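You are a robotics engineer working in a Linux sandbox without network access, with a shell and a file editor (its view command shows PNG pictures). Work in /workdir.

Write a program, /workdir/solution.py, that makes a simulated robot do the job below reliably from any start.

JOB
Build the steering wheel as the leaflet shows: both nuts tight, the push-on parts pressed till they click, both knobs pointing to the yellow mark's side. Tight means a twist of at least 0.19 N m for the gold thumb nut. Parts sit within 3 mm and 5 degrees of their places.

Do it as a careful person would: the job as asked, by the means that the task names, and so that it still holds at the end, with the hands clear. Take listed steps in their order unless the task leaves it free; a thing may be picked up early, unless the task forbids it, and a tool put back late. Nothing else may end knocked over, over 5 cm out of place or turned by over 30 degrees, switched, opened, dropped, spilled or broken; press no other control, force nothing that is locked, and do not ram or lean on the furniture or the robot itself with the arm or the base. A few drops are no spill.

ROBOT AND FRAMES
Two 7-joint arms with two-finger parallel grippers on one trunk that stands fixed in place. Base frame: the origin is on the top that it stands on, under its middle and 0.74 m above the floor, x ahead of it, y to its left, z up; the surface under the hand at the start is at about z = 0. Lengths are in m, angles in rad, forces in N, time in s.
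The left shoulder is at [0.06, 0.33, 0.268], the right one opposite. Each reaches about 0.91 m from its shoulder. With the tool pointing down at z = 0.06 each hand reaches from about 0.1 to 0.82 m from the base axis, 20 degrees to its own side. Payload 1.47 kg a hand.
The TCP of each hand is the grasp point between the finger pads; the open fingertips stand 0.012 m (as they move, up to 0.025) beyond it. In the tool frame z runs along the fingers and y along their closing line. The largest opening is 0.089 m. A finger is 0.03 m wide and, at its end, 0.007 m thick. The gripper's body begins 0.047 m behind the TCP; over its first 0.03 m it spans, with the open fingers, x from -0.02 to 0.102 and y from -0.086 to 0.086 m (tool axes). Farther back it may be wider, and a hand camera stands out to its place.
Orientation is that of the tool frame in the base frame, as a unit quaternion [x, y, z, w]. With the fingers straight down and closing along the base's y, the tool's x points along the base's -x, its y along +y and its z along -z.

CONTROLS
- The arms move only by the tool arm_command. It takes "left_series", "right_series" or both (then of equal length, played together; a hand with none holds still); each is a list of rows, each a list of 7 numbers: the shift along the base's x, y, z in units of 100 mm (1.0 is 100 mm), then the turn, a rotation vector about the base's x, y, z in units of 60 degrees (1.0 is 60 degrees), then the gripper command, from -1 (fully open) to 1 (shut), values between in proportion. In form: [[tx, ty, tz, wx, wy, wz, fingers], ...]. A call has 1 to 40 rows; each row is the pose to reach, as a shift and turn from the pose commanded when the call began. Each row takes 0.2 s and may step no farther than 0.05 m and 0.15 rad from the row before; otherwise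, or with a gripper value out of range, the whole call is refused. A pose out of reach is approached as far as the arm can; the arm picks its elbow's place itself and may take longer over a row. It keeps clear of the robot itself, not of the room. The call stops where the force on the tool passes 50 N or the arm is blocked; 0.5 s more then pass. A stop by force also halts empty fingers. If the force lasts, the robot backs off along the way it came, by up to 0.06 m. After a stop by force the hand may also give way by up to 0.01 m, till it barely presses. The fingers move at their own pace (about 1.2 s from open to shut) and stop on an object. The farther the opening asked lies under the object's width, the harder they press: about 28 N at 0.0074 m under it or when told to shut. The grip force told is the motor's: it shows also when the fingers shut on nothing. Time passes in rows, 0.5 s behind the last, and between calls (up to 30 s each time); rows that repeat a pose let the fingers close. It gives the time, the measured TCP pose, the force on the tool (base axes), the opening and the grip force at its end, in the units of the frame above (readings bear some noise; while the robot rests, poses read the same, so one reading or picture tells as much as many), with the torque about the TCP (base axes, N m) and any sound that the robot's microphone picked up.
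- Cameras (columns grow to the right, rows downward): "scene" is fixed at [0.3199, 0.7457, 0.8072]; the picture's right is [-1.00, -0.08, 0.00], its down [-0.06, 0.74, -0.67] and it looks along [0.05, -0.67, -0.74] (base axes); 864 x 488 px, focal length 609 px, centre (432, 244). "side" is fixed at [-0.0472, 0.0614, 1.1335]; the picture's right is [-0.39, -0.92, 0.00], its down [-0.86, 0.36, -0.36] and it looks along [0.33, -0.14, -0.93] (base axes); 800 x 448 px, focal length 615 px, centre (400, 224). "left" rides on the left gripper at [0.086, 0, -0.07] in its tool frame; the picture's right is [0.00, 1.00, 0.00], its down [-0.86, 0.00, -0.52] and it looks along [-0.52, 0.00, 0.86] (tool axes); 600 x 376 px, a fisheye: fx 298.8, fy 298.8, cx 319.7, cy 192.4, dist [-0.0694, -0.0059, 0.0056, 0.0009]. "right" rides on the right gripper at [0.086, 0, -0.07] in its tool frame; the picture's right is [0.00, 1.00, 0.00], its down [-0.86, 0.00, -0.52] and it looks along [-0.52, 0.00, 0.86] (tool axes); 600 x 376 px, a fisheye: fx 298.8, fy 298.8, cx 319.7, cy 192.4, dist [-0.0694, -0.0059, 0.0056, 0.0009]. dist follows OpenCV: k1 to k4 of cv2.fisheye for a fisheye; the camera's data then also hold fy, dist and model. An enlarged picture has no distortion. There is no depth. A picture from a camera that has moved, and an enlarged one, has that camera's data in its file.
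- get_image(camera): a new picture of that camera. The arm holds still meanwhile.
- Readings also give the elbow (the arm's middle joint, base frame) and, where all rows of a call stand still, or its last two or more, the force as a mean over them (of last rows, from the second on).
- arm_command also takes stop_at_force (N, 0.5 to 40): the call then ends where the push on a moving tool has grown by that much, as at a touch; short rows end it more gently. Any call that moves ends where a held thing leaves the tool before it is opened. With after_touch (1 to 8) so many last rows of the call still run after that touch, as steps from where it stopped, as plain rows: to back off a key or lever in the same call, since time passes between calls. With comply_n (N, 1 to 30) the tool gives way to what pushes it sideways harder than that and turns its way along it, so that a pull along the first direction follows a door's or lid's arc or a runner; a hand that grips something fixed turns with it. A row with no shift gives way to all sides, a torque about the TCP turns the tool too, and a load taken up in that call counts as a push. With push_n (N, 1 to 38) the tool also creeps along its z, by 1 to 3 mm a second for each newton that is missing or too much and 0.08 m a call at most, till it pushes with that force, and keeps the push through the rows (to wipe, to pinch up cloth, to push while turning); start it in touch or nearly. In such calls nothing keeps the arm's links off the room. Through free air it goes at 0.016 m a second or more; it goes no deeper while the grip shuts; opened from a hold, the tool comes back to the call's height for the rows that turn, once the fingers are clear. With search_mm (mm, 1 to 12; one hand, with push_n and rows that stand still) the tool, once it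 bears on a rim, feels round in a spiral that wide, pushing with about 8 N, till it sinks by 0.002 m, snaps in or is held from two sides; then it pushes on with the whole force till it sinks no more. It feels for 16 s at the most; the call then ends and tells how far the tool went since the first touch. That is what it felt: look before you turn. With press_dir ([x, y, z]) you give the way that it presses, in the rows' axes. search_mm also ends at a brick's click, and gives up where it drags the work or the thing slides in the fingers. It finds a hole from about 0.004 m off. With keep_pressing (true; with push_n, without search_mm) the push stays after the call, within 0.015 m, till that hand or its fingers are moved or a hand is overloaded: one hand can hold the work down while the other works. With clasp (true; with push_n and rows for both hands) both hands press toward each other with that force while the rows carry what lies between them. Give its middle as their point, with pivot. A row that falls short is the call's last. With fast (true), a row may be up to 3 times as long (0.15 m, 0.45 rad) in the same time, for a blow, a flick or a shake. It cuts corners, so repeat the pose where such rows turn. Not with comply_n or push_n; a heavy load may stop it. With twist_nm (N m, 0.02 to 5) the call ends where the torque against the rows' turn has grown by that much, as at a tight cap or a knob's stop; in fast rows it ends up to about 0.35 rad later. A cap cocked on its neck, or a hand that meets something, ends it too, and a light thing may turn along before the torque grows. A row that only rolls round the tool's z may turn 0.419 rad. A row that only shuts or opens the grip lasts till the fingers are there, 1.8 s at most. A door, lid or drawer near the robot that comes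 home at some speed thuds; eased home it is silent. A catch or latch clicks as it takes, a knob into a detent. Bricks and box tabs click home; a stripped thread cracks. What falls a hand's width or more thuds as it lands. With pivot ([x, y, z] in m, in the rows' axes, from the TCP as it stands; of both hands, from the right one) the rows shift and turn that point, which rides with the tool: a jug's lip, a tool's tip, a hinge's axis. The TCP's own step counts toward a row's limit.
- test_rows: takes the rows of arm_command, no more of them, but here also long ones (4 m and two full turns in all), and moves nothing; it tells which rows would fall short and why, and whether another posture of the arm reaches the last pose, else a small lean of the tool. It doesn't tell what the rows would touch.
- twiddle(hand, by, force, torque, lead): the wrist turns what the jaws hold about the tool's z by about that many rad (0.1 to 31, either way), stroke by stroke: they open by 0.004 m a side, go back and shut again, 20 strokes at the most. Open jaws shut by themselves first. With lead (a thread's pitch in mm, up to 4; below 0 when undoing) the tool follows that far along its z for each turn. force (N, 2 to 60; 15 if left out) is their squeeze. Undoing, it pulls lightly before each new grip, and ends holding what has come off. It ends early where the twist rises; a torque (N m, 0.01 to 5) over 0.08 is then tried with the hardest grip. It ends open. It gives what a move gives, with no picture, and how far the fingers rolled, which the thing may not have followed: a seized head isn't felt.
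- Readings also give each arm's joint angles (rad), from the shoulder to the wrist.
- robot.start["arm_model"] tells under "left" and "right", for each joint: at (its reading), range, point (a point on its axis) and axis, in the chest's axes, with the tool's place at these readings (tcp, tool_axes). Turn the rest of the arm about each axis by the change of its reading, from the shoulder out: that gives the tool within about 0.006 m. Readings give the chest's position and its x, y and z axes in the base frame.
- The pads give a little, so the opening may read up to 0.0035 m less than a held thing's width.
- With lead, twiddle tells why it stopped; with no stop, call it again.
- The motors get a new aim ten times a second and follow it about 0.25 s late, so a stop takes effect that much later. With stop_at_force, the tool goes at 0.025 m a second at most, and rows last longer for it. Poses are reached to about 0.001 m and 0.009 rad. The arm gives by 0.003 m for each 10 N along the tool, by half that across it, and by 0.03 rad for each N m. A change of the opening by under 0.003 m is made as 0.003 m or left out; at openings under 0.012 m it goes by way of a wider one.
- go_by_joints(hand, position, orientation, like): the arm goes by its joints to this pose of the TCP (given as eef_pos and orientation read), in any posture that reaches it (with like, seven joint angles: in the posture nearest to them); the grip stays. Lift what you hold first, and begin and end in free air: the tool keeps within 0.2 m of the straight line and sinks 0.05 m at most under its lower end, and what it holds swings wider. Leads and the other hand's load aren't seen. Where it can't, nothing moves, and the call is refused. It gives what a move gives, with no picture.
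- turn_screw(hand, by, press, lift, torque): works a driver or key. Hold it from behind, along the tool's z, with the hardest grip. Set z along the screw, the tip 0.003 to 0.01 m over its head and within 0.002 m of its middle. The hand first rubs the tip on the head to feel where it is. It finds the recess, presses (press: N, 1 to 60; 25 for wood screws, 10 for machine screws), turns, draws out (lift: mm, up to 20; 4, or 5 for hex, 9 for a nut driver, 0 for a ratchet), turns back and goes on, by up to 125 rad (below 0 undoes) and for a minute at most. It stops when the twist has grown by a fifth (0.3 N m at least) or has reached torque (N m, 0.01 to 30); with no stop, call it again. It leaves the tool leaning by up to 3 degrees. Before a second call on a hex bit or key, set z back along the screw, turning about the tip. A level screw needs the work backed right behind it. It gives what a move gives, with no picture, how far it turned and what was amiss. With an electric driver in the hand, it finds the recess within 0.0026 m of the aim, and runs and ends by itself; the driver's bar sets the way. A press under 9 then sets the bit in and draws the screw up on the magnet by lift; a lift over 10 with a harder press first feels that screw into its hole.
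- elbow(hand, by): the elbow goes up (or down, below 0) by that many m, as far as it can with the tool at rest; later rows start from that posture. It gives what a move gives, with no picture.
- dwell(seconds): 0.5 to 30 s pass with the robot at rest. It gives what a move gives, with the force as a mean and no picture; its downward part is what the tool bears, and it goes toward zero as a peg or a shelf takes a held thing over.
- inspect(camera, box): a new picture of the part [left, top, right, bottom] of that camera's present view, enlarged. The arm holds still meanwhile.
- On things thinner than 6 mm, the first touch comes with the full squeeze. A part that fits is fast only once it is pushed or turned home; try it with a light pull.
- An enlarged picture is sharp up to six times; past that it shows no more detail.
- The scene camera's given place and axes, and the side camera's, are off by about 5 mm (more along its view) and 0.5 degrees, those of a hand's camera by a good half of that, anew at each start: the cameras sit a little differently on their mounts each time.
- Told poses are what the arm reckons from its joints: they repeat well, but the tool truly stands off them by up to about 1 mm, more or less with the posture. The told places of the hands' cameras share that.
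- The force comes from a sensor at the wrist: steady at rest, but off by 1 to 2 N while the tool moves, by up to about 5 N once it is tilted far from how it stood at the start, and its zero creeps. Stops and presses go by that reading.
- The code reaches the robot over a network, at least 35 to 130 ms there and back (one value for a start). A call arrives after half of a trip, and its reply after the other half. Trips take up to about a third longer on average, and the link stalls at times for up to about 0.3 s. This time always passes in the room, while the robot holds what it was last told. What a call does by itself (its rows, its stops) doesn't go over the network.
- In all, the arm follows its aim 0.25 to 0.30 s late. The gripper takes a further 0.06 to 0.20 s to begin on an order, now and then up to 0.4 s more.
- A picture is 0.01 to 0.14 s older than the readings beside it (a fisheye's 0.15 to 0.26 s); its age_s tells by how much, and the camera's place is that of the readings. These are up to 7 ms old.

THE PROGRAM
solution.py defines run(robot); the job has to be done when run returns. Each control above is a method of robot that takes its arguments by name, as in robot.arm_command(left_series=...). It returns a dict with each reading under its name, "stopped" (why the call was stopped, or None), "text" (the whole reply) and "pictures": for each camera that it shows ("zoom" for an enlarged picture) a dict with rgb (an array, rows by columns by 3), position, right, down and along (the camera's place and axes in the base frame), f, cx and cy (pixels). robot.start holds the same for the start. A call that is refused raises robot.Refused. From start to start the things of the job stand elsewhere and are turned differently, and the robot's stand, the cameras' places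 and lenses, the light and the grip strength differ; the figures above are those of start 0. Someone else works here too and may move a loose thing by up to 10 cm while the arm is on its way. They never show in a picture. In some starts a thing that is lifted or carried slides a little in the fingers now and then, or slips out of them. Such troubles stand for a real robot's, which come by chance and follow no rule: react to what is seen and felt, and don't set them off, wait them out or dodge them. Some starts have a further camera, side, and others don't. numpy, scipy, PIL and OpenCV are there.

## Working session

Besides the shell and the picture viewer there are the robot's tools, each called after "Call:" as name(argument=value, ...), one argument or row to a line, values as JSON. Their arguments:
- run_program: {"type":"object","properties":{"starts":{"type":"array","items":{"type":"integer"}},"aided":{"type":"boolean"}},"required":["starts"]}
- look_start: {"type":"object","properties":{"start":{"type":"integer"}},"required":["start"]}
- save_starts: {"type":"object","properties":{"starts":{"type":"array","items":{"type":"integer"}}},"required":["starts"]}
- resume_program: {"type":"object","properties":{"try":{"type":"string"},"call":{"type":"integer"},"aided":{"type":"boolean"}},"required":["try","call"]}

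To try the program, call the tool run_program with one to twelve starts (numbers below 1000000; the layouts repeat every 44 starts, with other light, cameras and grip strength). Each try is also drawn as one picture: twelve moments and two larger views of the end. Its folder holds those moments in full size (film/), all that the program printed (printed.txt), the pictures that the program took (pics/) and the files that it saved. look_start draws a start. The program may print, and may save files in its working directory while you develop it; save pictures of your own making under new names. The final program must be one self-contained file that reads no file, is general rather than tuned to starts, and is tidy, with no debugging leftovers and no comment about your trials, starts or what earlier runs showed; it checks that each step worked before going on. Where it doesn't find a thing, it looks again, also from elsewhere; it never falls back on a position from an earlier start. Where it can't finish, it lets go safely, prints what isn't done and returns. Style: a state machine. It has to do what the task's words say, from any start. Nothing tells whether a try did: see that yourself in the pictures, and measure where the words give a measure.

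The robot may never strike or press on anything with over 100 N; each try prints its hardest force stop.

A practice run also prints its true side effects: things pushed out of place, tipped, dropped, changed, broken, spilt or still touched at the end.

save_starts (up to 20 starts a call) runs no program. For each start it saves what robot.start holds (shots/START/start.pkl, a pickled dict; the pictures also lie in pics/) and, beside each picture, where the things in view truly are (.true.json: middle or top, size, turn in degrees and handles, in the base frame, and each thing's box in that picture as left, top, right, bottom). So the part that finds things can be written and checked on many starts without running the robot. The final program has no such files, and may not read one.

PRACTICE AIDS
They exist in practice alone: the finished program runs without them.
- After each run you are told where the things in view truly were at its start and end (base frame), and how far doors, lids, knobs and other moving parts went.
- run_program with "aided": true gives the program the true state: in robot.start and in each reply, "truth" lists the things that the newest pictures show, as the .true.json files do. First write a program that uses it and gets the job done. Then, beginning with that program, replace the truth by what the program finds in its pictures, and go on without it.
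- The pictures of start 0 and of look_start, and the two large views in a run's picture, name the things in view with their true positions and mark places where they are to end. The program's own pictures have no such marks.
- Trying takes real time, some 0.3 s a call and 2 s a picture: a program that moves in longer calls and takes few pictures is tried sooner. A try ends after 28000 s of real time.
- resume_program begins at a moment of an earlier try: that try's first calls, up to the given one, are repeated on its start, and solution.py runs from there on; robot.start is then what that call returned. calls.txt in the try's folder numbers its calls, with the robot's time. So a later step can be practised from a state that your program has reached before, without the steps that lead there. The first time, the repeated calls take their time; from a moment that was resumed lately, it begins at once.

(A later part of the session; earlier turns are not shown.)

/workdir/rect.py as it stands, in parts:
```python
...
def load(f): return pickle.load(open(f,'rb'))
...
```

View /workdir/v/a.png

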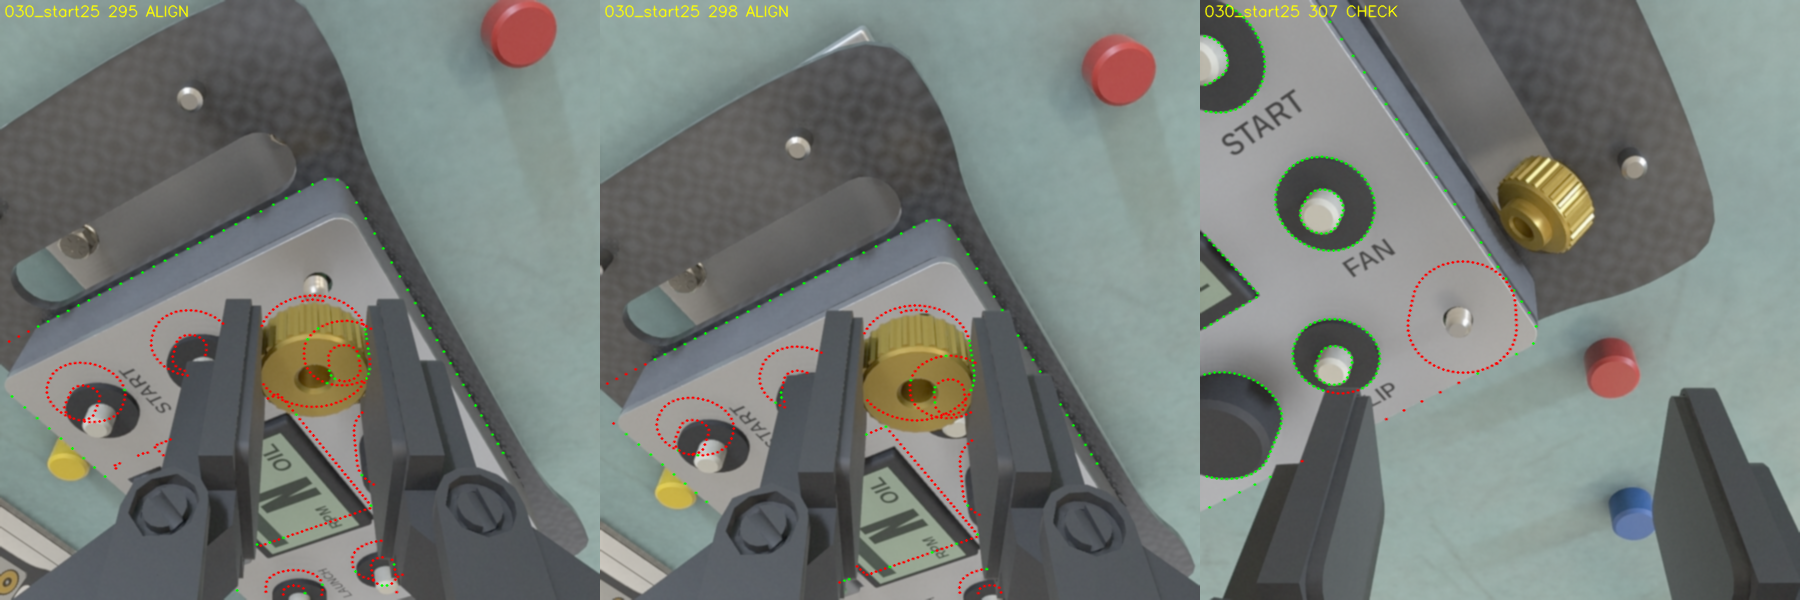

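```bash
cd /workdir && awk '/== CHOOSE thumb nut/{f=1} f' runs/030_start28/log.txt | head -40 | cut -c1-420
```

```text
== CHOOSE thumb nut (-66, -40) t445 real 1475
== PLAN thumb nut (66, -40) t445 real 1475
   plan right cost 1.6 turn None open 40 from [-178.2  -30. ] to [ 342.4 -399.4   30.5] [-178.2  -30. ] 2.4s
== APPROACH thumb nut (66, -40) t445 real 1478
    239 t450 go_b0 r [ 164.9 -357.2  120.2] y-178.1 l-29.8 g50.1 F[-0.2 -0.1 -0.1] q[-0.1 -0.7 -0.   3.  -0.1  1.4 -0.1]  head pan, tilt: [-0.182, 1.1]
      recognise #241 sh1.00 su0.89 ev70 thumb nut [ 148.6 -359.1    7.5] y3.5 t0.0 ERR [-1.4 -1.1 -0.5] y-95.5 T0
    242 t452 arm_1 r [ 165.1 -357.2  120.2] y-178.0 l-30.2 g39.9 F[-0.1 -0.2  0.2] q[-0.1 -0.7 -0.   3.  -0.1  1.4 -0.1]  head pan, tilt: [-0.182, 1.1]
    243 t453 arm_2 r [ 165.5 -357.4  107.8] y-178.0 l-30.2 g39.9 F[-0.2 -0.3  0. ] q[-0.1 -0.7 -0.   3.  -0.1  1.4 -0.1]  right hand out of reach, approached as far as the arm can: row 1 (row 1: the arm would meet the robot's body; short by 0.015 m and 0.0 rad) head pan, tilt: [-0.182, 1.1]
   RAISED Blocked ['approach:1788', 'move:962', 'follow:956', 'command:944', 'conclude:940']
== BLOCKED thumb nut (66, -40) t453 real 1495
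    244 t455 arm_2 r [ 165.2 -357.3  137.5] y-178.0 l-30.1 g39.9 F[-0.4 -0.1 -0.1] q[-0.1 -0.8 -0.   2.9 -0.1  1.5 -0.1] {'stop_at_force': 20} head pan, tilt: [-0.182, 1.1]
== PLAN thumb nut (66, -40) t455 real 1498
   plan right cost 4.1 turn None open 40 from [-178.2  -30. ] to [ 342.4 -399.4   30.5] [-178.2  -30. ] 2.4s
== APPROACH thumb nut (66, -40) t455 real 1500
    245 t458 go_b0 r [ 165.9 -358.5  120.4] y-178.1 l-30.2 g39.9 F[-0.1 -0.3  0. ] q[-0.1 -0.7 -0.   3.  -0.1  1.4 -0.1]  head pan, tilt: [-0.182, 1.1]
    246 t459 arm_1 r [ 165.7 -358.5  120. ] y-178.1 l-30.2 g50.1 F[-0.2 -0.1  0.1] q[-0.1 -0.7 -0.   3.  -0.1  1.4 -0.1]  head pan, tilt: [-0.182, 1.1]
      recognise #248 sh1.00 su0.89 ev70 thumb nut [ 148.9 -359.3    7.5] y3.3 t0.0 ERR [-1.1 -1.3 -0.5] y-95.7 T0
    249 t462 arm_1 r [ 165.7 -358.5  120. ] y-178.1 l-30.2 g39.9 F[-0.1 -0.1  0. ] q[-0.1 -0.7 -0.   3.  -0.1  1.4 -0.1]  head pan, tilt: [-0.182, 1.1]
    250 t462 arm_2 r [ 165.8 -358.4  106.6] y-178.0 l-30.1 g39.9 F[-0.2 -0.4 -0.2] q[-0.1 -0.7 -0.   3.  -0.1  1.4 -0.1]  right hand out of reach, approached as far as the arm can: row 1 (row 1: the arm would meet the robot's body; short by 0.014 m and 0.0 rad) head pan, tilt: [-0.182, 1.1]
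   RAISED Blocked ['approach:1788', 'move:962', 'follow:956', 'command:944', 'conclude:940']
== BLOCKED thumb nut (66, -40) t462 real 1516
    251 t464 arm_2 r [ 165.5 -358.5  136.7] y-178.0 l-30.0 g39.9 F[-0.3 -0.2 -0.1] q[-0.1 -0.8 -0.   2.9 -0.1  1.5 -0.1] {'stop_at_force': 20} head pan, tilt: [-0.182, 1.1]
== PLAN thumb nut (66, -40) t464 real 1519
   plan right cost 6.6 turn None open 40 from [-178.2  -30. ] to [ 342.4 -399.4   30.5] [-178.2  -30. ] 2.3s
== APPROACH thumb nut (66, -40) t464 real 1521
    252 t467 go_b0 r [ 166.6 -358.5  120.1] y-178.0 l-30.1 g39.9 F[-0.3 -0.3 -0.1] q[-0.1 -0.7 -0.   3.  -0.1  1.4 -0.1]  head pan, tilt: [-0.182, 1.1]
    253 t469 arm_1 r [ 166.6 -358.5  120.1] y-178.0 l-30.1 g50.1 F[-0.3 -0.3 -0.1] q[-0.1 -0.7 -0.   3.  -0.1  1.4 -0.1]  head pan, tilt: [-0.182, 1.1]
      recognise #255 sh1.00 su0.89 ev70 thumb nut [ 148.9 -359.3    7.5] y3.3 t0.0 ERR [-1.1 -1.3 -0.5] y-95.7 T0
    256 t471 arm_1 r [ 166.6 -358.5  120.1] y-178.0 l-30.1 g39.9 F[-0.2 -0.3  0. ] q[-0.1 -0.7 -0.   3.  -0.1  1.4 -0.1]  head pan, tilt: [-0.182, 1.1]
    257 t472 arm_2 r [ 166.5 -358.6  106.9] y-178.0 l-30.2 g39.9 F[ 0.1 -0.3  0.1] q[-0.1 -0.7 -0.   3.  -0.1  1.4 -0.1]  right hand out of reach, approached as far as the arm can: row 1 (row 1: the arm would meet the robot's body; short by 0.014 m and 0.0 rad) head pan, tilt: [-0.182, 1.1]
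   RAISED Blocked ['approach:1788', 'move:962', 'follow:956', 'command:944', 'conclude:940']
== BLOCKED thumb nut (66, -40) t472 real 1537
    258 t474 arm_2 r [ 166.4 -358.5  136.4] y-178.0 l-30.0 g39.9 F[-0.2 -0.4 -0.2] q[-0.1 -0.7 -0.   2.9 -0.1  1.5 -0.1] {'stop_at_force': 20} head pan, tilt: [-0.182, 1.1]
== PLAN thumb nut (66, -40) t474 real 1540
   plan right cost 9.1 turn None open 40 from [-178.2  -30. ] to [ 342.4 -399.4   30.5] [-178.2  -30. ] 2.1s
== APPROACH thumb nut (66, -40) t474 real 1542
    259 t477 go_b0 r [ 166.7 -358.4  119.6] y-178.0 l-30.2 g39.9 F[-0.4 -0.4  0.1] q[-0.1 -0.7 -0.   3.  -0.1  1.4 -0.1]  head pan, tilt: [-0.182, 1.1]
    260 t478 arm_1 r [ 166.1 -358.4  120.3] y-178.0 l-30.1 g50.1 F[-0.3 -0.4  0. ] q[-0.1 -0.7 -0.   3.  -0.1  1.4 -0.1]  head pan, tilt: [-0.182, 1.1]
      recognise #262 sh1.00 su0.91 ev73 thumb nut [ 148.9 -359.3    7.5] y3.5 t0.0 ERR [-1.1 -1.3 -0.5] y-95.5 T0
    263 t480 arm_1 r [ 166.1 -358.4  120.3] y-178.0 l-30.1 g39.9 F[-0.4 -0.4  0.1] q[-0.1 -0.7 -0.   3.  -0.1  1.4 -0.1]  head pan, tilt: [-0.182, 1.1]
```

```bash
cd /workdir && awk '/== CHOOSE purple/{f=1} f' runs/030_start29/log.txt | head -70 | cut -c1-380
```

```text
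== CHOOSE purple knob (35, -33) t884 real 2682
== PLAN red cap (-58, 36) t884 real 2682
   plan right cost 1.6 turn None open 35 from [-179.4  -30. ] to [ 340.6 -449.8   30.5] [-179.4  -30. ] 3.9s
== APPROACH red cap (-58, 36) t884 real 2686
    431 t890 go_b0 l [472.7 204.2 344.1] y149.8 l-0.1 g49.9 F[-0.7 -0.3  0. ] q[ 0.3 -0.2 -0.   1.9 -0.   1.4 -0.2] 
    432 t893 go_b0 l [277.1 454.8 479.3] y-150.0 l0.1 g49.9 F[-0.7 -0.7 -0.2] q[-0.5 -0.6  0.   1.8 -0.   1.9  0. ] 
    433 t896 go_b0 r [ 166.7 -284.5  120.9] y-179.6 l-29.9 g49.9 F[-0.2  0.1 -0.6] q[ 0.2 -0.7  0.   2.9  0.1  1.4  0.2] 
      recognise #435 sh1.00 su1.00 ev70 red cap [ 152.4 -287.7    6.5] y-0.1 t0.0 ERR [ 2.4 -1.7 -0.5] y-168.1 T0
    436 t899 arm_1 r [ 166.6 -284.5  120.8] y-179.6 l-30.0 g35.1 F[ 0.1 -0.2 -0.5] q[ 0.2 -0.7  0.   2.9  0.1  1.4  0.2] 
    437 t900 arm_2 r [ 168.6 -287.8   66.5] y-179.7 l-30.2 g35.1 F[-0.5 -0.1 -0.5] q[ 0.2 -0.5  0.   3.   0.1  1.1  0.1] 
      recognise #439 sh1.00 su1.00 ev67 red cap [ 152.3 -287.5    6.5] y0.3 t0.0 ERR [ 2.3 -1.5 -0.5] y-167.7 T0
== GRASP red cap (-58, 36) t901 real 2717
    441 t903 arm_1 r [ 168.5 -287.5   57.1] y-179.6 l-30.0 g35.1 F[-0.1  0.  -0.4] q[ 0.2 -0.5  0.   3.   0.1  1.1  0.1] 
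    442 t905 arm_7 r [ 168.7 -287.7   30.5] y-179.8 l-30.0 g35.1 F[ 0.  -0.4 -0.8] q[ 0.2 -0.3  0.   3.   0.1  0.9  0.1] {'stop_at_force': 5}
    443 t907 arm_1 r [ 168.4 -287.5   31. ] y-179.6 l-30.0 g0.0 F[ 0.5 -0.3  2.7] q[ 0.2 -0.3  0.   3.   0.1  0.9  0.1] 
    444 t909 arm_1 r [ 168.2 -287.5   30. ] y-179.6 l-30.0 g34.8 F[-0.5 -0.1 -0.3] q[ 0.2 -0.3  0.   3.   0.1  0.9  0.1] 
   RAISED Blocked ['grasp:1813']
== BLOCKED red cap (-58, 36) t909 real 2730
    445 t913 arm_3 r [ 167.9 -287.4  110.4] y-179.6 l-30.0 g34.8 F[ 0.  -0.1 -0.6] q[ 0.2 -0.7  0.   3.   0.1  1.4  0.1] {'stop_at_force': 20}
== PLAN red cap (-58, 36) t913 real 2735
   plan right cost 4.0 turn None open 35 from [-179.4  -30. ] to [ 329.6 -450.    30.5] [-179.4  -30. ] 4.1s
== APPROACH red cap (-58, 36) t913 real 2739
    446 t918 go_b0 r [ 156.3 -287.   120.2] y-179.5 l-30.0 g34.8 F[ 0.  -0.2 -1. ] q[ 0.2 -0.7  0.   3.   0.1  1.4  0.2] 
    447 t919 arm_1 r [ 156.5 -287.   120.2] y-179.5 l-30.0 g49.9 F[ 0.   0.  -0.6] q[ 0.2 -0.7  0.   3.   0.1  1.4  0.2] 
      recognise #449 sh1.00 su1.00 ev69 red cap [ 140.  -295.4    6.5] y0.6 t0.0 ERR [ 3.  -1.4 -0.5] y-162.4 T0
== PLAN red cap (-58, 36) t920 real 2751
   plan right cost 4.8 turn None open 35 from [-179.4  -30. ] to [ 315.6 -474.8   30.5] [-179.4  -30. ] 3.5s
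== APPROACH red cap (-58, 36) t920 real 2754
    450 t925 arm_1 r [ 155.9 -291.6  120.1] y-179.6 l-30.0 g49.9 F[ 0.2  0.  -0.7] q[ 0.2 -0.8  0.   3.   0.1  1.4  0.1]  right hand out of reach, approached as far as the arm can: row 1 (row 1: the arm would meet the robot's body; short by 0.004 m and 0.0 rad)
    451 t926 arm_1 r [ 155.9 -291.5  120.1] y-179.5 l-30.0 g49.9 F[ 0.2  0.1 -0.4] q[ 0.2 -0.8  0.   3.   0.1  1.4  0.1]  right hand out of reach, approached as far as the arm can: row 1 (row 1: the arm would meet the robot's body; short by 0.004 m and 0.0 rad)
      recognise #453 sh1.00 su1.00 ev69 red cap [ 139.5 -295.3    6.5] y-1.3 t0.0 ERR [ 2.5 -1.3 -0.5] y-164.3 T0
    454 t929 arm_1 r [ 155.9 -291.5  120. ] y-179.5 l-30.0 g34.8 F[ 0.2  0.1 -0.7] q[ 0.2 -0.8  0.   3.   0.1  1.4  0.1] 
    455 t930 arm_2 r [ 155.5 -292.   110.6] y-179.6 l-30.1 g34.8 F[ 0.   0.1 -0.3] q[ 0.2 -0.7  0.   3.   0.1  1.4  0.1]  right hand out of reach, approached as far as the arm can: row 1 (row 1: the arm would meet the robot's body; short by 0.018 m and 0.0 rad)
   RAISED Blocked ['approach:1788', 'move:962', 'follow:956', 'command:944', 'conclude:940']
== BLOCKED red cap (-58, 36) t930 real 2768
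    456 t931 arm_2 r [ 155.6 -291.8  141.7] y-179.5 l-30.0 g34.8 F[-0.4 -0.4 -0.8] q[ 0.2 -0.8  0.   2.9  0.1  1.5  0.1] {'stop_at_force': 20}
== PLAN red cap (-58, 36) t931 real 2770
   plan right cost 7.4 turn None open 35 from [-179.4  -30. ] to [ 315.6 -474.8   30.5] [-179.4  -30. ] 4.3s
== APPROACH red cap (-58, 36) t931 real 2774
    REFUSED go_by_joints it found no way there; nothing moved
    REFUSED go_by_joints it found no way there; nothing moved
    457 t937 arm_2 r [ 155.2 -292.3  190.7] y-179.6 l-29.9 g34.8 F[ 0.  -0.3 -1. ] q[ 0.2 -0.9 -0.   2.8  0.1  1.7  0.2] 
    458 t938 go_b0 r [ 154.7 -295.4  189.8] y-179.6 l-30.0 g34.8 F[-0.4  0.1 -0.5] q[ 0.2 -0.9 -0.   2.8  0.1  1.7  0.1] 
    459 t939 arm_3 r [ 154.8 -295.   180.7] y-179.5 l-30.1 g34.8 F[-0.1 -0.2  0. ] q[ 0.2 -0.9 -0.   2.8  0.1  1.7  0.1]  right hand out of reach, approached as far as the arm can: row 1 (row 1: the arm would meet the robot's body; short by 0.015 m and 0.0 rad)
   RAISED Blocked ['approach:1784', 'travel:1457', 'move:962', 'follow:956', 'command:944', 'conclude:940']
== BLOCKED red cap (-58, 36) t939 real 2784
    460 t940 arm_1 r [ 155.  -295.   180.8] y-179.5 l-30.0 g34.8 F[-0.2  0.  -0.3] q[ 0.2 -0.9 -0.   2.8  0.1  1.7  0.1] {'stop_at_force': 20}
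== PLAN red cap (-58, 36) t940 real 2785
   plan right cost 9.9 turn None open 35 from [-179.4  -30. ] to [ 315.6 -474.8   30.5] [-179.4  -30. ] 3.4s
== APPROACH red cap (-58, 36) t940 real 2789
    REFUSED go_by_joints it found no way there; nothing moved
    REFUSED go_by_joints it found no way there; nothing moved
    461 t944 arm_1 r [ 154.8 -295.   190.3] y-179.6 l-30.0 g34.8 F[-0.3 -0.1 -0.1] q[ 0.2 -0.9 -0.   2.8  0.1  1.7  0.1] 
    462 t945 go_b0 r [ 154.7 -295.   189.3] y-179.5 l-30.1 g34.8 F[-0.2  0.  -0.3] q[ 0.2 -0.9 -0.   2.8  0.1  1.7  0.1] 
    463 t946 arm_3 r [ 154.7 -295.2  181.1] y-179.5 l-30.1 g34.8 F[-0.1 -0.1 -0.3] q[ 0.2 -0.9 -0.   2.8  0.1  1.7  0.1]  right hand out of reach, approached as far as the arm can: row 1 (row 1: the arm would meet the robot's body; short by 0.015 m and 0.0 rad)
   RAISED Blocked ['approach:1784', 'travel:1457', 'move:962', 'follow:956', 'command:944', 'conclude:940']
== BLOCKED red cap (-58, 36) t946 real 2797
    464 t947 arm_1 r [ 154.9 -295.2  181.3] y-179.5 l-30.0 g34.8 F[-0.1 -0.2 -0.2] q[ 0.2 -0.9 -0.   2.8  0.1  1.7  0.1] {'stop_at_force': 20}
== PLAN red cap (-58, 36) t947 real 2798
   plan right cost 12.4 turn None open 35 from [-179.4  -30. ] to [ 315.6 -474.8   30.5] [-179.4  -30. ] 3.3s
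== APPROACH red cap (-58, 36) t947 real 2802
    REFUSED go_by_joints it found no way there; nothing moved
    REFUSED go_by_joints it found no way there; nothing moved
    465 t951 arm_1 r [ 154.5 -295.1  189.6] y-179.5 l-30.0 g34.8 F[-0.3  0.1 -1. ] q[ 0.2 -0.9 -0.   2.8  0.1  1.7  0.1] 
    466 t952 go_b0 r [ 154.5 -295.1  189.4] y-179.5 l-30.0 g34.8 F[-0.2 -0.1 -0.7] q[ 0.2 -0.9 -0.   2.8  0.1  1.7  0.1] 
    467 t953 arm_3 r [ 154.9 -295.3  180.9] y-179.5 l-30.1 g34.8 F[-0.2 -0.2 -0.6] q[ 0.2 -0.9 -0.   2.8  0.1  1.7  0.1]  right hand out of reach, approached as far as the arm can: row 1 (row 1: the arm would meet the robot's body; short by 0.015 m and 0.0 rad)
   RAISED Blocked ['approach:1784', 'travel:1457', 'move:962', 'follow:956', 'command:944', 'conclude:940']
== BLOCKED red cap (-58, 36) t953 real 2811
    468 t954 arm_1 r [ 155.  -295.3  181.1] y-179.6 l-30.0 g34.8 F[-0.2 -0.5 -0.6] q[ 0.2 -0.9 -0.   2.8  0.1  1.7  0.1] {'stop_at_force': 20}
== PLAN red cap (-58, 36) t954 real 2813
```

```bash
cd /workdir && grep -n -B22 -A12 "passed\|50 N\|70 N" runs/030_start26/log.txt | cut -c1-330 | head -70
```

```text
703-    565 t976 arm_1 r [ 381.  -188.4  101.5] y179.9 l0.1 g29.3 F[-0.3 -0.2 -0.7] q[ 0.2 -0.2  0.2  2.6  0.1  0.7  0.4] 
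704-      settle #567 sh0.23 su0.85 ev295 wheel [379.  -72.1  43. ] y-90.3 t0.3 ERR [-2.  -2.1 -1. ] y-0.3 T0
705-      in_fingers #567 sh0.89 su0.67 ev74 hand grip [ 376.3 -190.1   76.3] y-89.9 t0.3 ERR [-2.7 -1.1 -5.7] y0.1 T6
706-    568 t978 arm_1 r [ 380.8 -188.2  101.1] y179.4 l-0.1 g29.3 F[-0.1 -0.2 -0.3] q[ 0.2 -0.2  0.2  2.6  0.1  0.7  0.4] 
707-== INSERT hand grip (118, 0) t978 real 2997
708-    569 t980 arm_14 r [ 380.6 -188.2   86.3] y179.5 l-0.2 g29.3 F[-0.3 -0.3  0.6] q[ 0.2 -0.1  0.2  2.7  0.   0.6  0.4] {'stop_at_force': 3} stopped in row 10 (right hand): the force on the tool changed by as much as was asked; the commanded pose now lies on the row's line, as far along as 
709-    570 t985 arm_3 r [ 377.9 -189.8   80.2] y178.9 l0.1 g29.3 F[-0.2  0.   1.8] q[ 0.2 -0.1  0.2  2.7  0.1  0.6  0.4] {'push_n': 6, 'search_mm': 3} the right tool went since the first touch: [-0.0027, -0.0016, -0.0057] stopped in row 3 (right hand): it sank and bears again, or is held from two sides; the commanded pose is no
710-== FASTEN hand grip (118, 0) t985 real 3038
711-    571 t986 arm_1 r [ 378.  -189.8   80.2] y178.9 l0.1 g33.1 F[ 0.  -0.1  0.1] q[ 0.2 -0.1  0.2  2.7  0.1  0.6  0.4] 
712-    572 t987 arm_1 r [ 377.9 -189.7  110.3] y178.7 l0.2 g33.1 F[ 0.  -0.2  0. ] q[ 0.2 -0.2  0.2  2.6  0.1  0.7  0.4] 
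713-    573 t988 arm_1 r [ 377.9 -189.6  120.2] y178.9 l0.1 g33.1 F[-0.3 -0.3  0.2] q[ 0.2 -0.2  0.2  2.6  0.1  0.7  0.4] 
714-== CHECK hand grip (118, 0) t988 real 3046
715-    574 t989 arm_1 r [ 378.  -189.7  120.2] y178.9 l0.1 g50.5 F[-0.1 -0.2  0.3] q[ 0.2 -0.2  0.2  2.6  0.1  0.7  0.4] 
716-      settle #576 sh0.38 su0.85 ev475 wheel [379.  -72.2  43.3] y-90.3 t0.2 ERR [-2.  -2.2 -0.7] y-0.3 T0
717-      settle #576 sh1.00 su0.92 ev204 hand grip [ 376.4 -191.    59.3] y-91.4 t3.9 ERR [ 0.4 -2.  -1.7] y-0.4 T5
718-== PRESS hand grip (118, 0) t990 real 3052
719-    577 t992 arm_1 r [ 378.  -189.7  120.1] y178.9 l0.1 g0.0 F[-0.3 -0.2 -0.1] q[ 0.2 -0.2  0.2  2.6  0.1  0.7  0.4] 
720-    578 t993 arm_2 r [ 376.6 -190.1  102. ] y178.9 l-0.1 g0.0 F[-0.4 -0.3  0.3] q[ 0.2 -0.2  0.2  2.7  0.1  0.7  0.4] 
721-    579 t994 arm_9 r [ 376.7 -190.1   96.5] y178.9 l0.0 g0.0 F[ 0.  -0.4  0.8] q[ 0.2 -0.2  0.2  2.7  0.1  0.7  0.4] {'stop_at_force': 3} stopped in row 5 (right hand): the force on the tool changed by as much as was asked; the commanded pose now lies on the row's line, as far along as t
722-    580 t996 arm_3 r [ 376.3 -190.7   95.8] y178.9 l1.0 g0.0 F[-4.9 -2.8 21.9] q[ 0.2 -0.2  0.2  2.7  0.1  0.6  0.4] {'push_n': 20}
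723-    581 t997 arm_3 r [ 376.3 -190.8   95.5] y178.9 l1.6 g0.0 F[-9.6 -4.4 35. ] q[ 0.2 -0.2  0.2  2.7  0.1  0.6  0.4] {'push_n': 30}
724-    582 t998 arm_3 r [ 376.3 -190.4   95.3] y178.7 l2.2 g0.0 F[-10.9  -5.8  44.9] q[ 0.2 -0.2  0.2  2.7  0.1  0.6  0.4] {'push_n': 38}
725:    583 t999 arm_3 r [ 375.  -191.5   90.4] y178.9 l1.1 g0.0 F[-1.9 -0.4  3.9] q[ 0.2 -0.2  0.2  2.7  0.1  0.6  0.4]  heard: snap stopped in row 2 (right hand): the force on the tool passed its limit at 70 N (the readings are from after the stop); the commanded pose is now the me
726-    584 t1000 arm_1 r [ 374.8 -190.5  119.6] y178.7 l1.4 g0.0 F[-0.2 -0.5 -0.1] q[ 0.2 -0.3  0.2  2.7  0.1  0.7  0.4] 
727-    585 t1000 arm_1 r [ 375.3 -190.7  120.6] y178.7 l1.3 g0.0 F[-0.2  0.  -0.2] q[ 0.2 -0.3  0.2  2.7  0.1  0.7  0.4] 
728-== CHECK hand grip (118, 0) t1000 real 3093
729-    586 t1002 arm_1 r [ 375.3 -190.7  120.6] y178.7 l1.3 g49.6 F[-0.2  0.   0. ] q[ 0.2 -0.3  0.2  2.7  0.1  0.7  0.4] 
730-      settle #588 sh0.37 su0.93 ev580 wheel [379.5 -72.   43.1] y-90.2 t0.3 ERR [-2.5 -2.  -0.9] y-0.2 T0
731-      settle #588 sh1.00 su0.91 ev209 hand grip [ 377.9 -189.9   55.1] y-89.7 t0.8 ERR [-0.1 -1.9 -0.9] y0.3 T0
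732-== CHOOSE hand grip (118, 0) t1003 real 3099
733-== FINISH hand grip (118, 0) t1003 real 3099
734-    589 t1006 go_b0 r [ 399.6 -432.3  302.5] y150.0 l0.7 g49.6 F[-0.1 -0.1  0.1] q[-0.4 -0.4  0.1  2.2  0.   1.3  0.2] 
735-    590 t1007 go_b0 r [ 185.1 -545.8  480.3] y120.0 l-0.0 g49.6 F[0.  0.  0.3] q[-1.  -0.6  0.   1.8  0.   1.9  0. ] 
```

```bash
cd /workdir && cat src/10_geometry.py src/20_models.py; ls x; cat t_plan.py; cat dev.py
```

```text
"""Builds the steering wheel of the leaflet with two arms, their hand cameras and their sense of touch.

The job is a state machine (class Job). For each part, in the leaflet's order, it finds the part, plans a grasp,
picks it, carries it over its place, lines it up by sight, sets it in by touch, fastens it and checks the result.
Lengths are in m and angles in rad; the tables of shapes are in mm. A pose is a 4 x 4 matrix in the base frame.
"""
import collections
import copy
import enum
import functools
import itertools
from dataclasses import dataclass, field, replace

import cv2
import numpy as np
from scipy.spatial.transform import Rotation

MM = 0.001
DEG = np.pi / 180
X, Y, Z = np.eye(3)
DOWN = np.diag([-1.0, 1.0, -1.0])


# ---------------------------------------------------------------- geometry

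def rot(vector):
    return cv2.Rodrigues(np.array(vector, float))[0]


def rotvec(matrix):
    return Rotation.from_matrix(matrix).as_rotvec()


def make_pose(place=(0, 0, 0), axes=np.eye(3)):
    pose = np.eye(4)
    pose[:3, :3], pose[:3, 3] = axes, place
    return pose


def moved(pose, shift=(0, 0, 0), turn=(0, 0, 0), pivot=None):
    """The pose turned about the pivot, or else its own origin, and shifted; both go by the base axes."""
    turning, pivot = rot(turn), pose[:3, 3] if pivot is None else pivot
    return make_pose(pivot + turning @ (pose[:3, 3] - pivot) + shift, turning @ pose[:3, :3])


def at_height(pose, z):
    return moved(pose, Z * (z - pose[2, 3]))


def apply(pose, points):
    return np.asarray(points, float) @ pose[:3, :3].T + pose[:3, 3]


def inverse(pose):
    return make_pose(-pose[:3, 3] @ pose[:3, :3], pose[:3, :3].T)


def between(first, last, share):
    return moved(first, share * (last - first)[:3, 3], share * rotvec(last[:3, :3] @ first[:3, :3].T))


def tool_axes(yaw, lean=0.0):
    """The tool pointing down, leaning about its closing line (above 0 the camera rises), then turned by yaw."""
    return rot(Z * yaw) @ rot(Y * lean) @ DOWN


def tool_angles(pose):
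    yaw = np.arctan2(-pose[0, 1], pose[1, 1])
    along = rot(Z * -yaw) @ pose[:3, 2]
    return yaw, np.arctan2(-along[0], -along[2])


def heading(vector):
    return np.arctan2(vector[1], vector[0])


def wrap(angle, period=2 * np.pi):
    return (angle + period / 2) % period - period / 2


def norm(vectors):
    return np.linalg.norm(vectors, axis=-1)


def unit(vector):
    return vector / norm(vector)


def apart(first, second):
    """The level distance between two poses."""
    return norm((first - second)[:2, 3])


def angle_between(first, last):
    return norm(rotvec(last[:3, :3] @ first[:3, :3].T))


# ---------------------------------------------------------------- shapes

AMPLE = 12 * MM


class Solid:
    """A convex piece of a model, given by its corners in mm. With a look, its outline is sought in pictures;
    with a facing it is a flat mark, seen from above (1) or from below (-1) only."""

    def __init__(self, look, corners, radius=0.0, facing=0, weight=1.0):
        self.look, self.facing, self.weight, self.radius = look, facing, weight, radius * MM
        self.corners = np.unique(np.round(corners, 3), axis=0) * MM
        low, high = self.corners.min(0), self.corners.max(0)
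        self.centre, self.half = (low + high) / 2, (high - low) / 2


def ring(x, y, length, width, z, radius):
    arc = np.linspace(0, np.pi / 2, 9 if radius > 3 else 4)
    quarter = np.c_[length / 2 + radius * (np.cos(arc) - 1), width / 2 + radius * (np.sin(arc) - 1)]
    flat = np.vstack([quarter * signs for signs in itertools.product((1, -1), repeat=2)]) + (x, y)
    return np.c_[flat, np.full(len(flat), z)]


def block(look, x, y, length, width, foot, top, radius=0.0, bevel=0.0, **more):
    rings = [ring(x, y, length, width, foot, radius), ring(x, y, length, width, top - bevel, radius),
             ring(x, y, length - 2 * bevel, width - 2 * bevel, top, max(radius - bevel, 0))]
    return Solid(look, np.vstack(rings), radius, **more)


def drum(look, x, y, radius, foot, top, **more):
    return block(look, x, y, 2 * radius, 2 * radius, foot, top, radius, **more)


def mark(look, x, y, length, width, z, radius=0.0, facing=1, **more):
    return block(look, x, y, length, width, z, z, radius, facing=facing, **more)


def spot(look, x, y, radius, z, **more):
    return mark(look, x, y, 2 * radius, 2 * radius, z, radius, **more)


class Model:
    def __init__(self, *solids):
        self.bulk = [solid for solid in solids if not solid.facing]
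        self.solids = self.bulk + [solid for solid in solids if solid.facing]
        self.centres = np.array([solid.centre for solid in self.bulk])
        self.halves = np.array([solid.half for solid in self.bulk])
        self.radii = np.array([solid.radius for solid in self.bulk])
        self.corners = np.vstack([solid.corners for solid in solids])
        self.low, self.high = self.corners.min(0), self.corners.max(0)
        self.middle = (self.low + self.high) / 2
        self.span = norm(self.corners - self.middle).max()

    def skin(self):
        """Points all over the solids' surfaces."""
        points = []
        for solid in self.bulk:
            counts = np.clip(np.ceil(solid.half / (3.5 * MM)), 1, 6).astype(int) + 1
            grid = np.array(list(itertools.product(*[np.linspace(-1, 1, count) for count in counts])))
            grid = grid[abs(grid).max(1) == 1] * solid.half
            core = np.clip(grid[:, :2], solid.radius - solid.half[:2], solid.half[:2] - solid.radius)
            rim = grid[:, :2] - core
            grid[:, :2] = core + rim * np.minimum(1, solid.radius / (norm(rim)[:, None] + 1e-9))
            points.append(grid + solid.centre)
        return np.unique(np.vstack(points), axis=0)

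    def resting(self, axes, place):
        """The pose with these axes, the middle over the place and the lowest corner at its height."""
        pose = make_pose(place - axes @ self.middle, axes)
        return moved(pose, Z * (place[2] - apply(pose, self.corners)[:, 2].min()))


def corner_distance(u, v):
    """The signed distance from the quarter plane where both are below 0."""
    return np.sqrt(np.maximum(u, 0) ** 2 + np.maximum(v, 0) ** 2) + np.minimum(np.maximum(u, v), 0)


@dataclass(frozen=True, eq=False)
class Body:
    """A model at a pose."""
    model: Model
    pose: np.ndarray

    @property
    def middle(self):
        return apply(self.pose, self.model.middle)

    @property
    def tilt(self):
        return np.arccos(np.clip(self.pose[2, 2], -1, 1))

    @property
    def footing(self):
        """The point under its middle, level with its lowest corner."""
        return np.array([*self.middle[:2], apply(self.pose, self.model.corners)[:, 2].min()])

    @property
    def raised(self):
        """Whether it lies on something else than the table."""
        return self.footing[2] > 3 * MM

    def at(self, pose):
        return replace(self, pose=pose)

    def moved(self, shift=(0, 0, 0), turn=(0, 0, 0)):
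        return self.at(moved(self.pose, shift, turn, self.middle))

    def distance(self, points, chosen=slice(None)):
        """The signed distance from each point to the nearest of the chosen solids."""
        centres, halves, radii = self.model.centres[chosen], self.model.halves[chosen], self.model.radii[chosen]
        local = (points - self.pose[:3, 3]) @ self.pose[:3, :3]
        x, y, z = (abs(local[..., axis, None] - centres[:, axis]) - halves[:, axis] for axis in range(3))
        return corner_distance(corner_distance(x + radii, y + radii) - radii, z).min(-1)

    def clearance(self, balls):
        """The least room between the solids and balls (rows of x, y, z, radius), if any come near."""
        model, margin = self.model, balls[:, 3].max() + AMPLE
        local = (self.pose[:3, :3].T @ (balls[:, :3] - self.pose[:3, 3]).T)
        low, high = model.centres - model.halves - margin, model.centres + model.halves + margin
        chosen = ((low < local.max(1)) & (high > local.min(1))).all(1)
        if not chosen.any():
            return AMPLE
        near = ((local > low[chosen].min(0)[:, None]) & (local < high[chosen].max(0)[:, None])).all(0)
        return np.min(self.distance(balls[near, :3], chosen) - balls[near, 3], initial=AMPLE)

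    def cuts(self, eye, points):
        """For each point and solid, whether the line of sight passes through the solid's box."""
        local = inverse(self.pose)
        start = apply(local, eye)
        rays = (apply(local, points) - start)[:, None] + 1e-12
        halves = self.model.halves - 0.4 * MM - 0.1 * np.outer(self.model.radii, (1, 1, 0))
        middle, half = (self.model.centres - start) / rays, halves / abs(rays)
        enter, leave = (middle - half).max(-1), (middle + half).min(-1)
        return (enter < leave) & (enter < 1) & (enter > 0)


drops.py
e26.py
quick.py
self.py
survey.py
from t_leads import *
class Fake:
    def __init__(s,st): s.start=st
def setup(s):
    st=load(f'shots/{s}/start.pkl'); T=truth(s); w=World(); w.wheel=twheel(T); w.leaflet=tleaf(T)
    loc=apply(inverse(w.wheel.pose),np.dstack([FLOOR,FLOOR[...,0]*0])); w.add_table((abs(loc[...,0])<.65)&(abs(loc[...,1])<.415))
    for k in KINDS:
        for p,t in zip(w.missing(k),[t for t in T if NAMES[k.name] in t['name']]): p.body=tbody(t,k)
    rd=dict(st); r=Fake(st); arms=[Arm(r,rd,h) for h in('left','right')]
    return w,arms,Planner(w,arms)
def desc(g,p):
    P=p.body.pose@g.grip; y,l=tool_angles(P); y2,l2=tool_angles(g.goal)
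    return f"{g.arm.side[0]} c{g.cost:.1f} w{g.width*1e3:.0f} op{(g.opening-g.width)*500:.0f} d{norm(P[:2,3]-g.arm.chain.shoulder[:2]):.2f} lean {l/DEG:.0f}>{l2/DEG:.0f}"
def put(arm,pose,gap=None,joints=None):
    q=arm.chain.solve(pose) if joints is None else joints; r=arm.readings; h=arm.side
    r[h+'_eef_pos']=pose[:3,3]; r[h+'_orientation']=Rotation.from_matrix(pose[:3,:3]).as_quat(); r[h+'_joint angles']=q; arm.aim=pose
    if gap: r[h+'_finger_gap']=gap
def ways(pl,g,p,k):
    "checks the routes to the grasp and on to the goal"
    arm,idle=g.arm,pl.other(g.arm); out=''; P=p.body.pose@g.grip
    for a,goal in ((idle,pl.parking(idle)),(arm,moved(P,Z*HOVER))):
        if not np.allclose(a.aim,goal) and next(pl.routes(a,goal,None),None) is None: out+=f' NOROUTE-{a.side}'
        put(a,goal)
    low=arm.chain.solve(P); put(arm,moved(P,Z*.02),g.width,arm.chain.solve(moved(P,Z*.02),low)); b=p.body; p.body=None; arm.load=Body(k.model,inverse(g.grip))
    goal=moved(g.goal,Z*(.02 if g.turn is None else (k.rim-k.foot)*MM+OVER_RIM))
    if arm.joints is None or pl.low_route(arm,goal,p) is None:
        out+=' nolow'
        if next(pl.routes(arm,goal,p),None) is None: out+=' NOCARRY'
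    arm.load=None; p.body=b; put(arm,moved(g.goal,Z*.045),.05); return out
def play(s,w,arms,pl,verbose):
    t0=time.time(); out=[]
    for k in KINDS:
        for seat in k.seats:
            p=min([p for p in w.parts if p.kind is k and not p.seat],key=lambda p:apart(p.body.pose,w.seat_pose(k,seat)))
            for it in range(5):
                t1=time.time(); g=pl.best(p,seat); dt=time.time()-t1
                if not g: out.append(f'\n   NONE {k.name} {p.body.middle} {dt:.1f}s'); break
                x=ways(pl,g,p,k)
                if g.turn is not None:
                    if g.cost>4 or dt>6 or x or verbose: out.append(f'\n   mount {k.name} {p.body.middle} {desc(g,p)} {dt:.1f}s{x}')
                    break
                if x or verbose or dt>6 or g.cost>6 or it>1 or False: out.append(f'\n   shift{it} {k.name} {p.body.middle} {desc(g,p)} {dt:.1f}s{x}')
                p.body=pl.fallen(k,Body(k.model,g.goal@inverse(g.grip)))
            p.seat=seat; p.body=None
    print(s,'%.0fs'%(time.time()-t0),*out,flush=True)
if __name__=='__main__':
  for s in map(int,sys.argv[1:]): play(s,*setup(s),len(sys.argv)==2)
import sys,glob,pickle,json,numpy as np,cv2
np.set_printoptions(suppress=True,linewidth=200,precision=2)
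import types
S=types.ModuleType('sol'); sys.modules['sol']=S
exec(compile(''.join(open(f).read() for f in sorted(glob.glob('/workdir/src/[1-8]*.py'))),'sol','exec'),S.__dict__)
globals().update({k:v for k,v in S.__dict__.items() if not k.startswith('__')})
from mont import mont
from lib0 import truth
def load(f): return pickle.load(open(f,'rb'))
def toolpose(p):
    h=p['hand']; st=p['state']; return make_pose(st[h+'_eef_pos'],Rotation.from_quat(st[h+'_orientation']).as_matrix())
def draw(view,bodies,others=(),k=1.5,crop=None,text=None):
    im=cv2.resize((255*(view.rgb[...,::-1].clip(0,255)/255)**.65).astype(np.uint8),None,fx=k,fy=k,interpolation=cv2.INTER_CUBIC)
    for b in bodies:
        e=outline(view,b,[o for o in others if o is not b])
        if not len(e.points): continue
        fin=max(0.7*MM*view.scale(b.pose[:3,3]),1.6); o,st=trace(view,e,fin)
        for x,oo,ss in zip(view.project(e.points),o,st): cv2.circle(im,tuple(int(v) for v in ((x+.5)*k-.5)*16),12,(0,255,0) if abs(oo)<0.6*fin and ss>0.36 else (0,0,255),-1,cv2.LINE_AA,4)
    if crop:
        c=view.project(bodies[0].pose[:3,3])*k; r=int(crop*view.scale(bodies[0].pose[:3,3])*k); im=cv2.resize(cv2.getRectSubPix(im,(2*r,2*r),(float(c[0]),float(c[1]))),(450,450))
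    if text: cv2.putText(im,text,(4,16),0,0.5,(0,255,255),1,cv2.LINE_AA)
    return im
def bundle(views,make,par,pose,fixed=(),shifts=None,reaches=(3,2,1.2,.8,.7,.7),viewsig=.4,posesig=(20,20,.01,.01,.01,50),others=None,dsig=3):
    """joint fit of model dimensions, pose, a shared camera offset (shifts = tool axes per view) and per-view offsets"""
    from scipy.optimize import least_squares
    names=[k for k in par if k not in fixed]; m=len(names); nv=len(views); x=np.r_[[par[k] for k in names],np.zeros(9+3*nv)]; x0=x.copy()
    def un(x):
        P=dict(par); P.update(zip(names,x[:m])); M=moved(pose,x[m:m+3]*MM,x[m+3:m+6]*MM)
        return make(type('o',(),P)),P,[moved(M,-(x[m+9+3*v:m+12+3*v]+(shifts[v]@x[m+6:m+9] if shifts else 0))*MM) for v in range(nv)],M
    for it,reach in enumerate(reaches):
        mod,P,Ms,M=un(x); rows=[]
        alt=[]
        for j in range(m):
            y=x.copy(); y[j]+=0.2; alt.append(un(y)[0])
        A=[];b=[];w=[]
        for v,(vw,Mv) in enumerate(zip(views,Ms)):
            sc=vw.scale(Mv[:3,3]); rad=max(reach*MM*sc,1.6)
            for si,so in enumerate(mod.solids):
                if so.look is None: continue
                one=Model(*[s if k==si else __import__('copy').copy(s) for k,s in enumerate(mod.solids)])
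                for k,s in enumerate(one.solids):
                    if k!=si: s.look=None
                try: e=outline(vw,Body(one,Mv),others[v] if others else (),4)
                except ValueError: continue
                if not len(e.points): continue
                o,st=trace(vw,e,rad); px=vw.project(e.points)
                sl=np.stack([((vw.project(e.points+1e-4*a)-px)*e.normals).sum(1)/1e-4 for a in np.eye(3)],1)*MM
                def sup(md): return (e.normals@vw.project(apply(Mv,md.solids[si].corners)).T).max(1)
                s0=sup(mod); J=np.zeros((len(o),len(x)))
                for j in range(m): J[:,j]=(sup(alt[j])-s0)/0.2
                J[:,m:m+3]=sl; J[:,m+3:m+6]=np.cross(e.points-Mv[:3,3],sl); J[:,m+9+3*v:m+12+3*v]=-sl
                if shifts: J[:,m+6:m+9]=-sl@shifts[v]
                A.append(J/rad); b.append(o/rad); w.append(np.clip(st-.2,0,1)*e.weights/(3*MM)*9)
        A=np.vstack(A); b=np.concatenate(b); w=np.concatenate(w)
        sig=np.r_[np.full(m,.01 if it==0 else 2),posesig,[dsig]*3,[viewsig]*3*nv]; u=np.zeros(len(x))
        for soft in(1,.6,.35,.35):
            ww=w/(1+((b-A@u)/soft)**2)**2; H=A.T*ww@A+np.diag(sig**-2.); u=np.linalg.solve(H,A.T@(ww*b)-(x-x0)/sig**2)
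        x=x+u
    mod,P,Ms,M=un(x); sd=np.sqrt(np.diag(np.linalg.inv(H)))
    print(', '.join(f'{k}={P[k]:.2f}({s:.2f})' for k,s in zip(names,sd)))
    print('  pose',M[:3,3]*1e3,rotvec(M[:3,:3])/DEG,'delta',x[m+6:m+9],'view sd',x[m+9:].reshape(-1,3).std(0))
    return mod,Ms,x[m+6:m+9]*MM
```

```bash
cd /workdir && ls runs/030_start28 runs/030_start28/film | head -30; python3 - <<'E'
import pickle,numpy as np
s=pickle.load(open('shots/0/start.pkl','rb'))
m=s['arm_model']['right']; print(np.round(m['range'],2)); print(np.round(m['point'],3))
E
grep -h "hand grip" <(python3 seq.py 029_start17 029_start19 029_start20 029_start21 029_start23 029_start24 030_start18 030_start21 030_start22 030_start26 030_start27) | cut -c1-100
```

```text
runs/030_start28:
calls.txt
film
film.png
fits
log.txt
pics
printed.txt
solution.py

runs/030_start28/film:
00_0s.png
01_22s.png
02_45s.png
03_72s.png
04_98s.png
05_129s.png
06_162s.png
07_204s.png
08_256s.png
09_374s.png
10_489s.png
11_580s.png
[[-3.05  3.05]
 [-2.02  2.06]
 [-3.05  3.05]
 [-0.05  3.16]
 [-3.05  3.05]
 [-1.66  3.11]
 [-3.05  3.05]]
[[ 0.06  -0.33   0.   ]
 [ 0.06  -0.33   0.   ]
 [ 0.009 -0.517  0.22 ]
 [ 0.052 -0.499  0.245]
 [ 0.336 -0.294  0.276]
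 [ 0.336 -0.294  0.276]
 [ 0.393 -0.244  0.179]]
 hand grip 56s: p a g c al in S f ck pr 20! ck
 hand grip 46s: p a g c al in f ck pr 20! ck
 hand grip: FIN
 hand grip 70s: p a g set p a g c al in S f ck pr 30! ck
 hand grip 46s: p a g c al in f ck pr 20! ck
 hand grip: FIN
 hand grip 39s: p a g c al in f ck pr 20! ck
 hand grip 68s: p a g [grasp] BLK p a g c al in f ck pr 30! ck
 hand grip: FIN
 hand grip 40s: p a g c al in f ck pr 20! ck
 hand grip 73s: p a g set p a g c al in f ck pr 20! ck
 hand grip: FIN
 hand grip 49s: p a g c al in f ck pr 20! ck
 hand grip 50s: p a g c al in f ck pr 30! ck
 hand grip: FIN
 hand grip 44s: p a g c al in f ck pr 30! ck
 hand grip 48s: p a g c al in S f ck pr 30! ck
 hand grip: FIN
 hand grip 48s: p a g c al in f ck pr 30! ck
 hand grip 48s: p a g c al in f ck pr 20! ck
 hand grip: FIN
 hand grip 39s: p a g c al in f ck pr 20! ck
 hand grip 72s: p a g set p a g c al in f ck pr 20! ck
 hand grip: FIN
 hand grip 75s: p a g set p a g c al in S f ck pr 30! ck
 hand grip 42s: p a g c al in f ck pr 30! ck
 hand grip: FIN
 hand grip 45s: p a g c al in f ck pr 30! ck
 hand grip 53s: p a g c al in S f ck pr !! ck
 hand grip: FIN
 hand grip 39s: p a g c al in f ck pr 20! ck
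 hand grip 46s: p a g c al in f ck pr 30! ck
 hand grip: FIN
```

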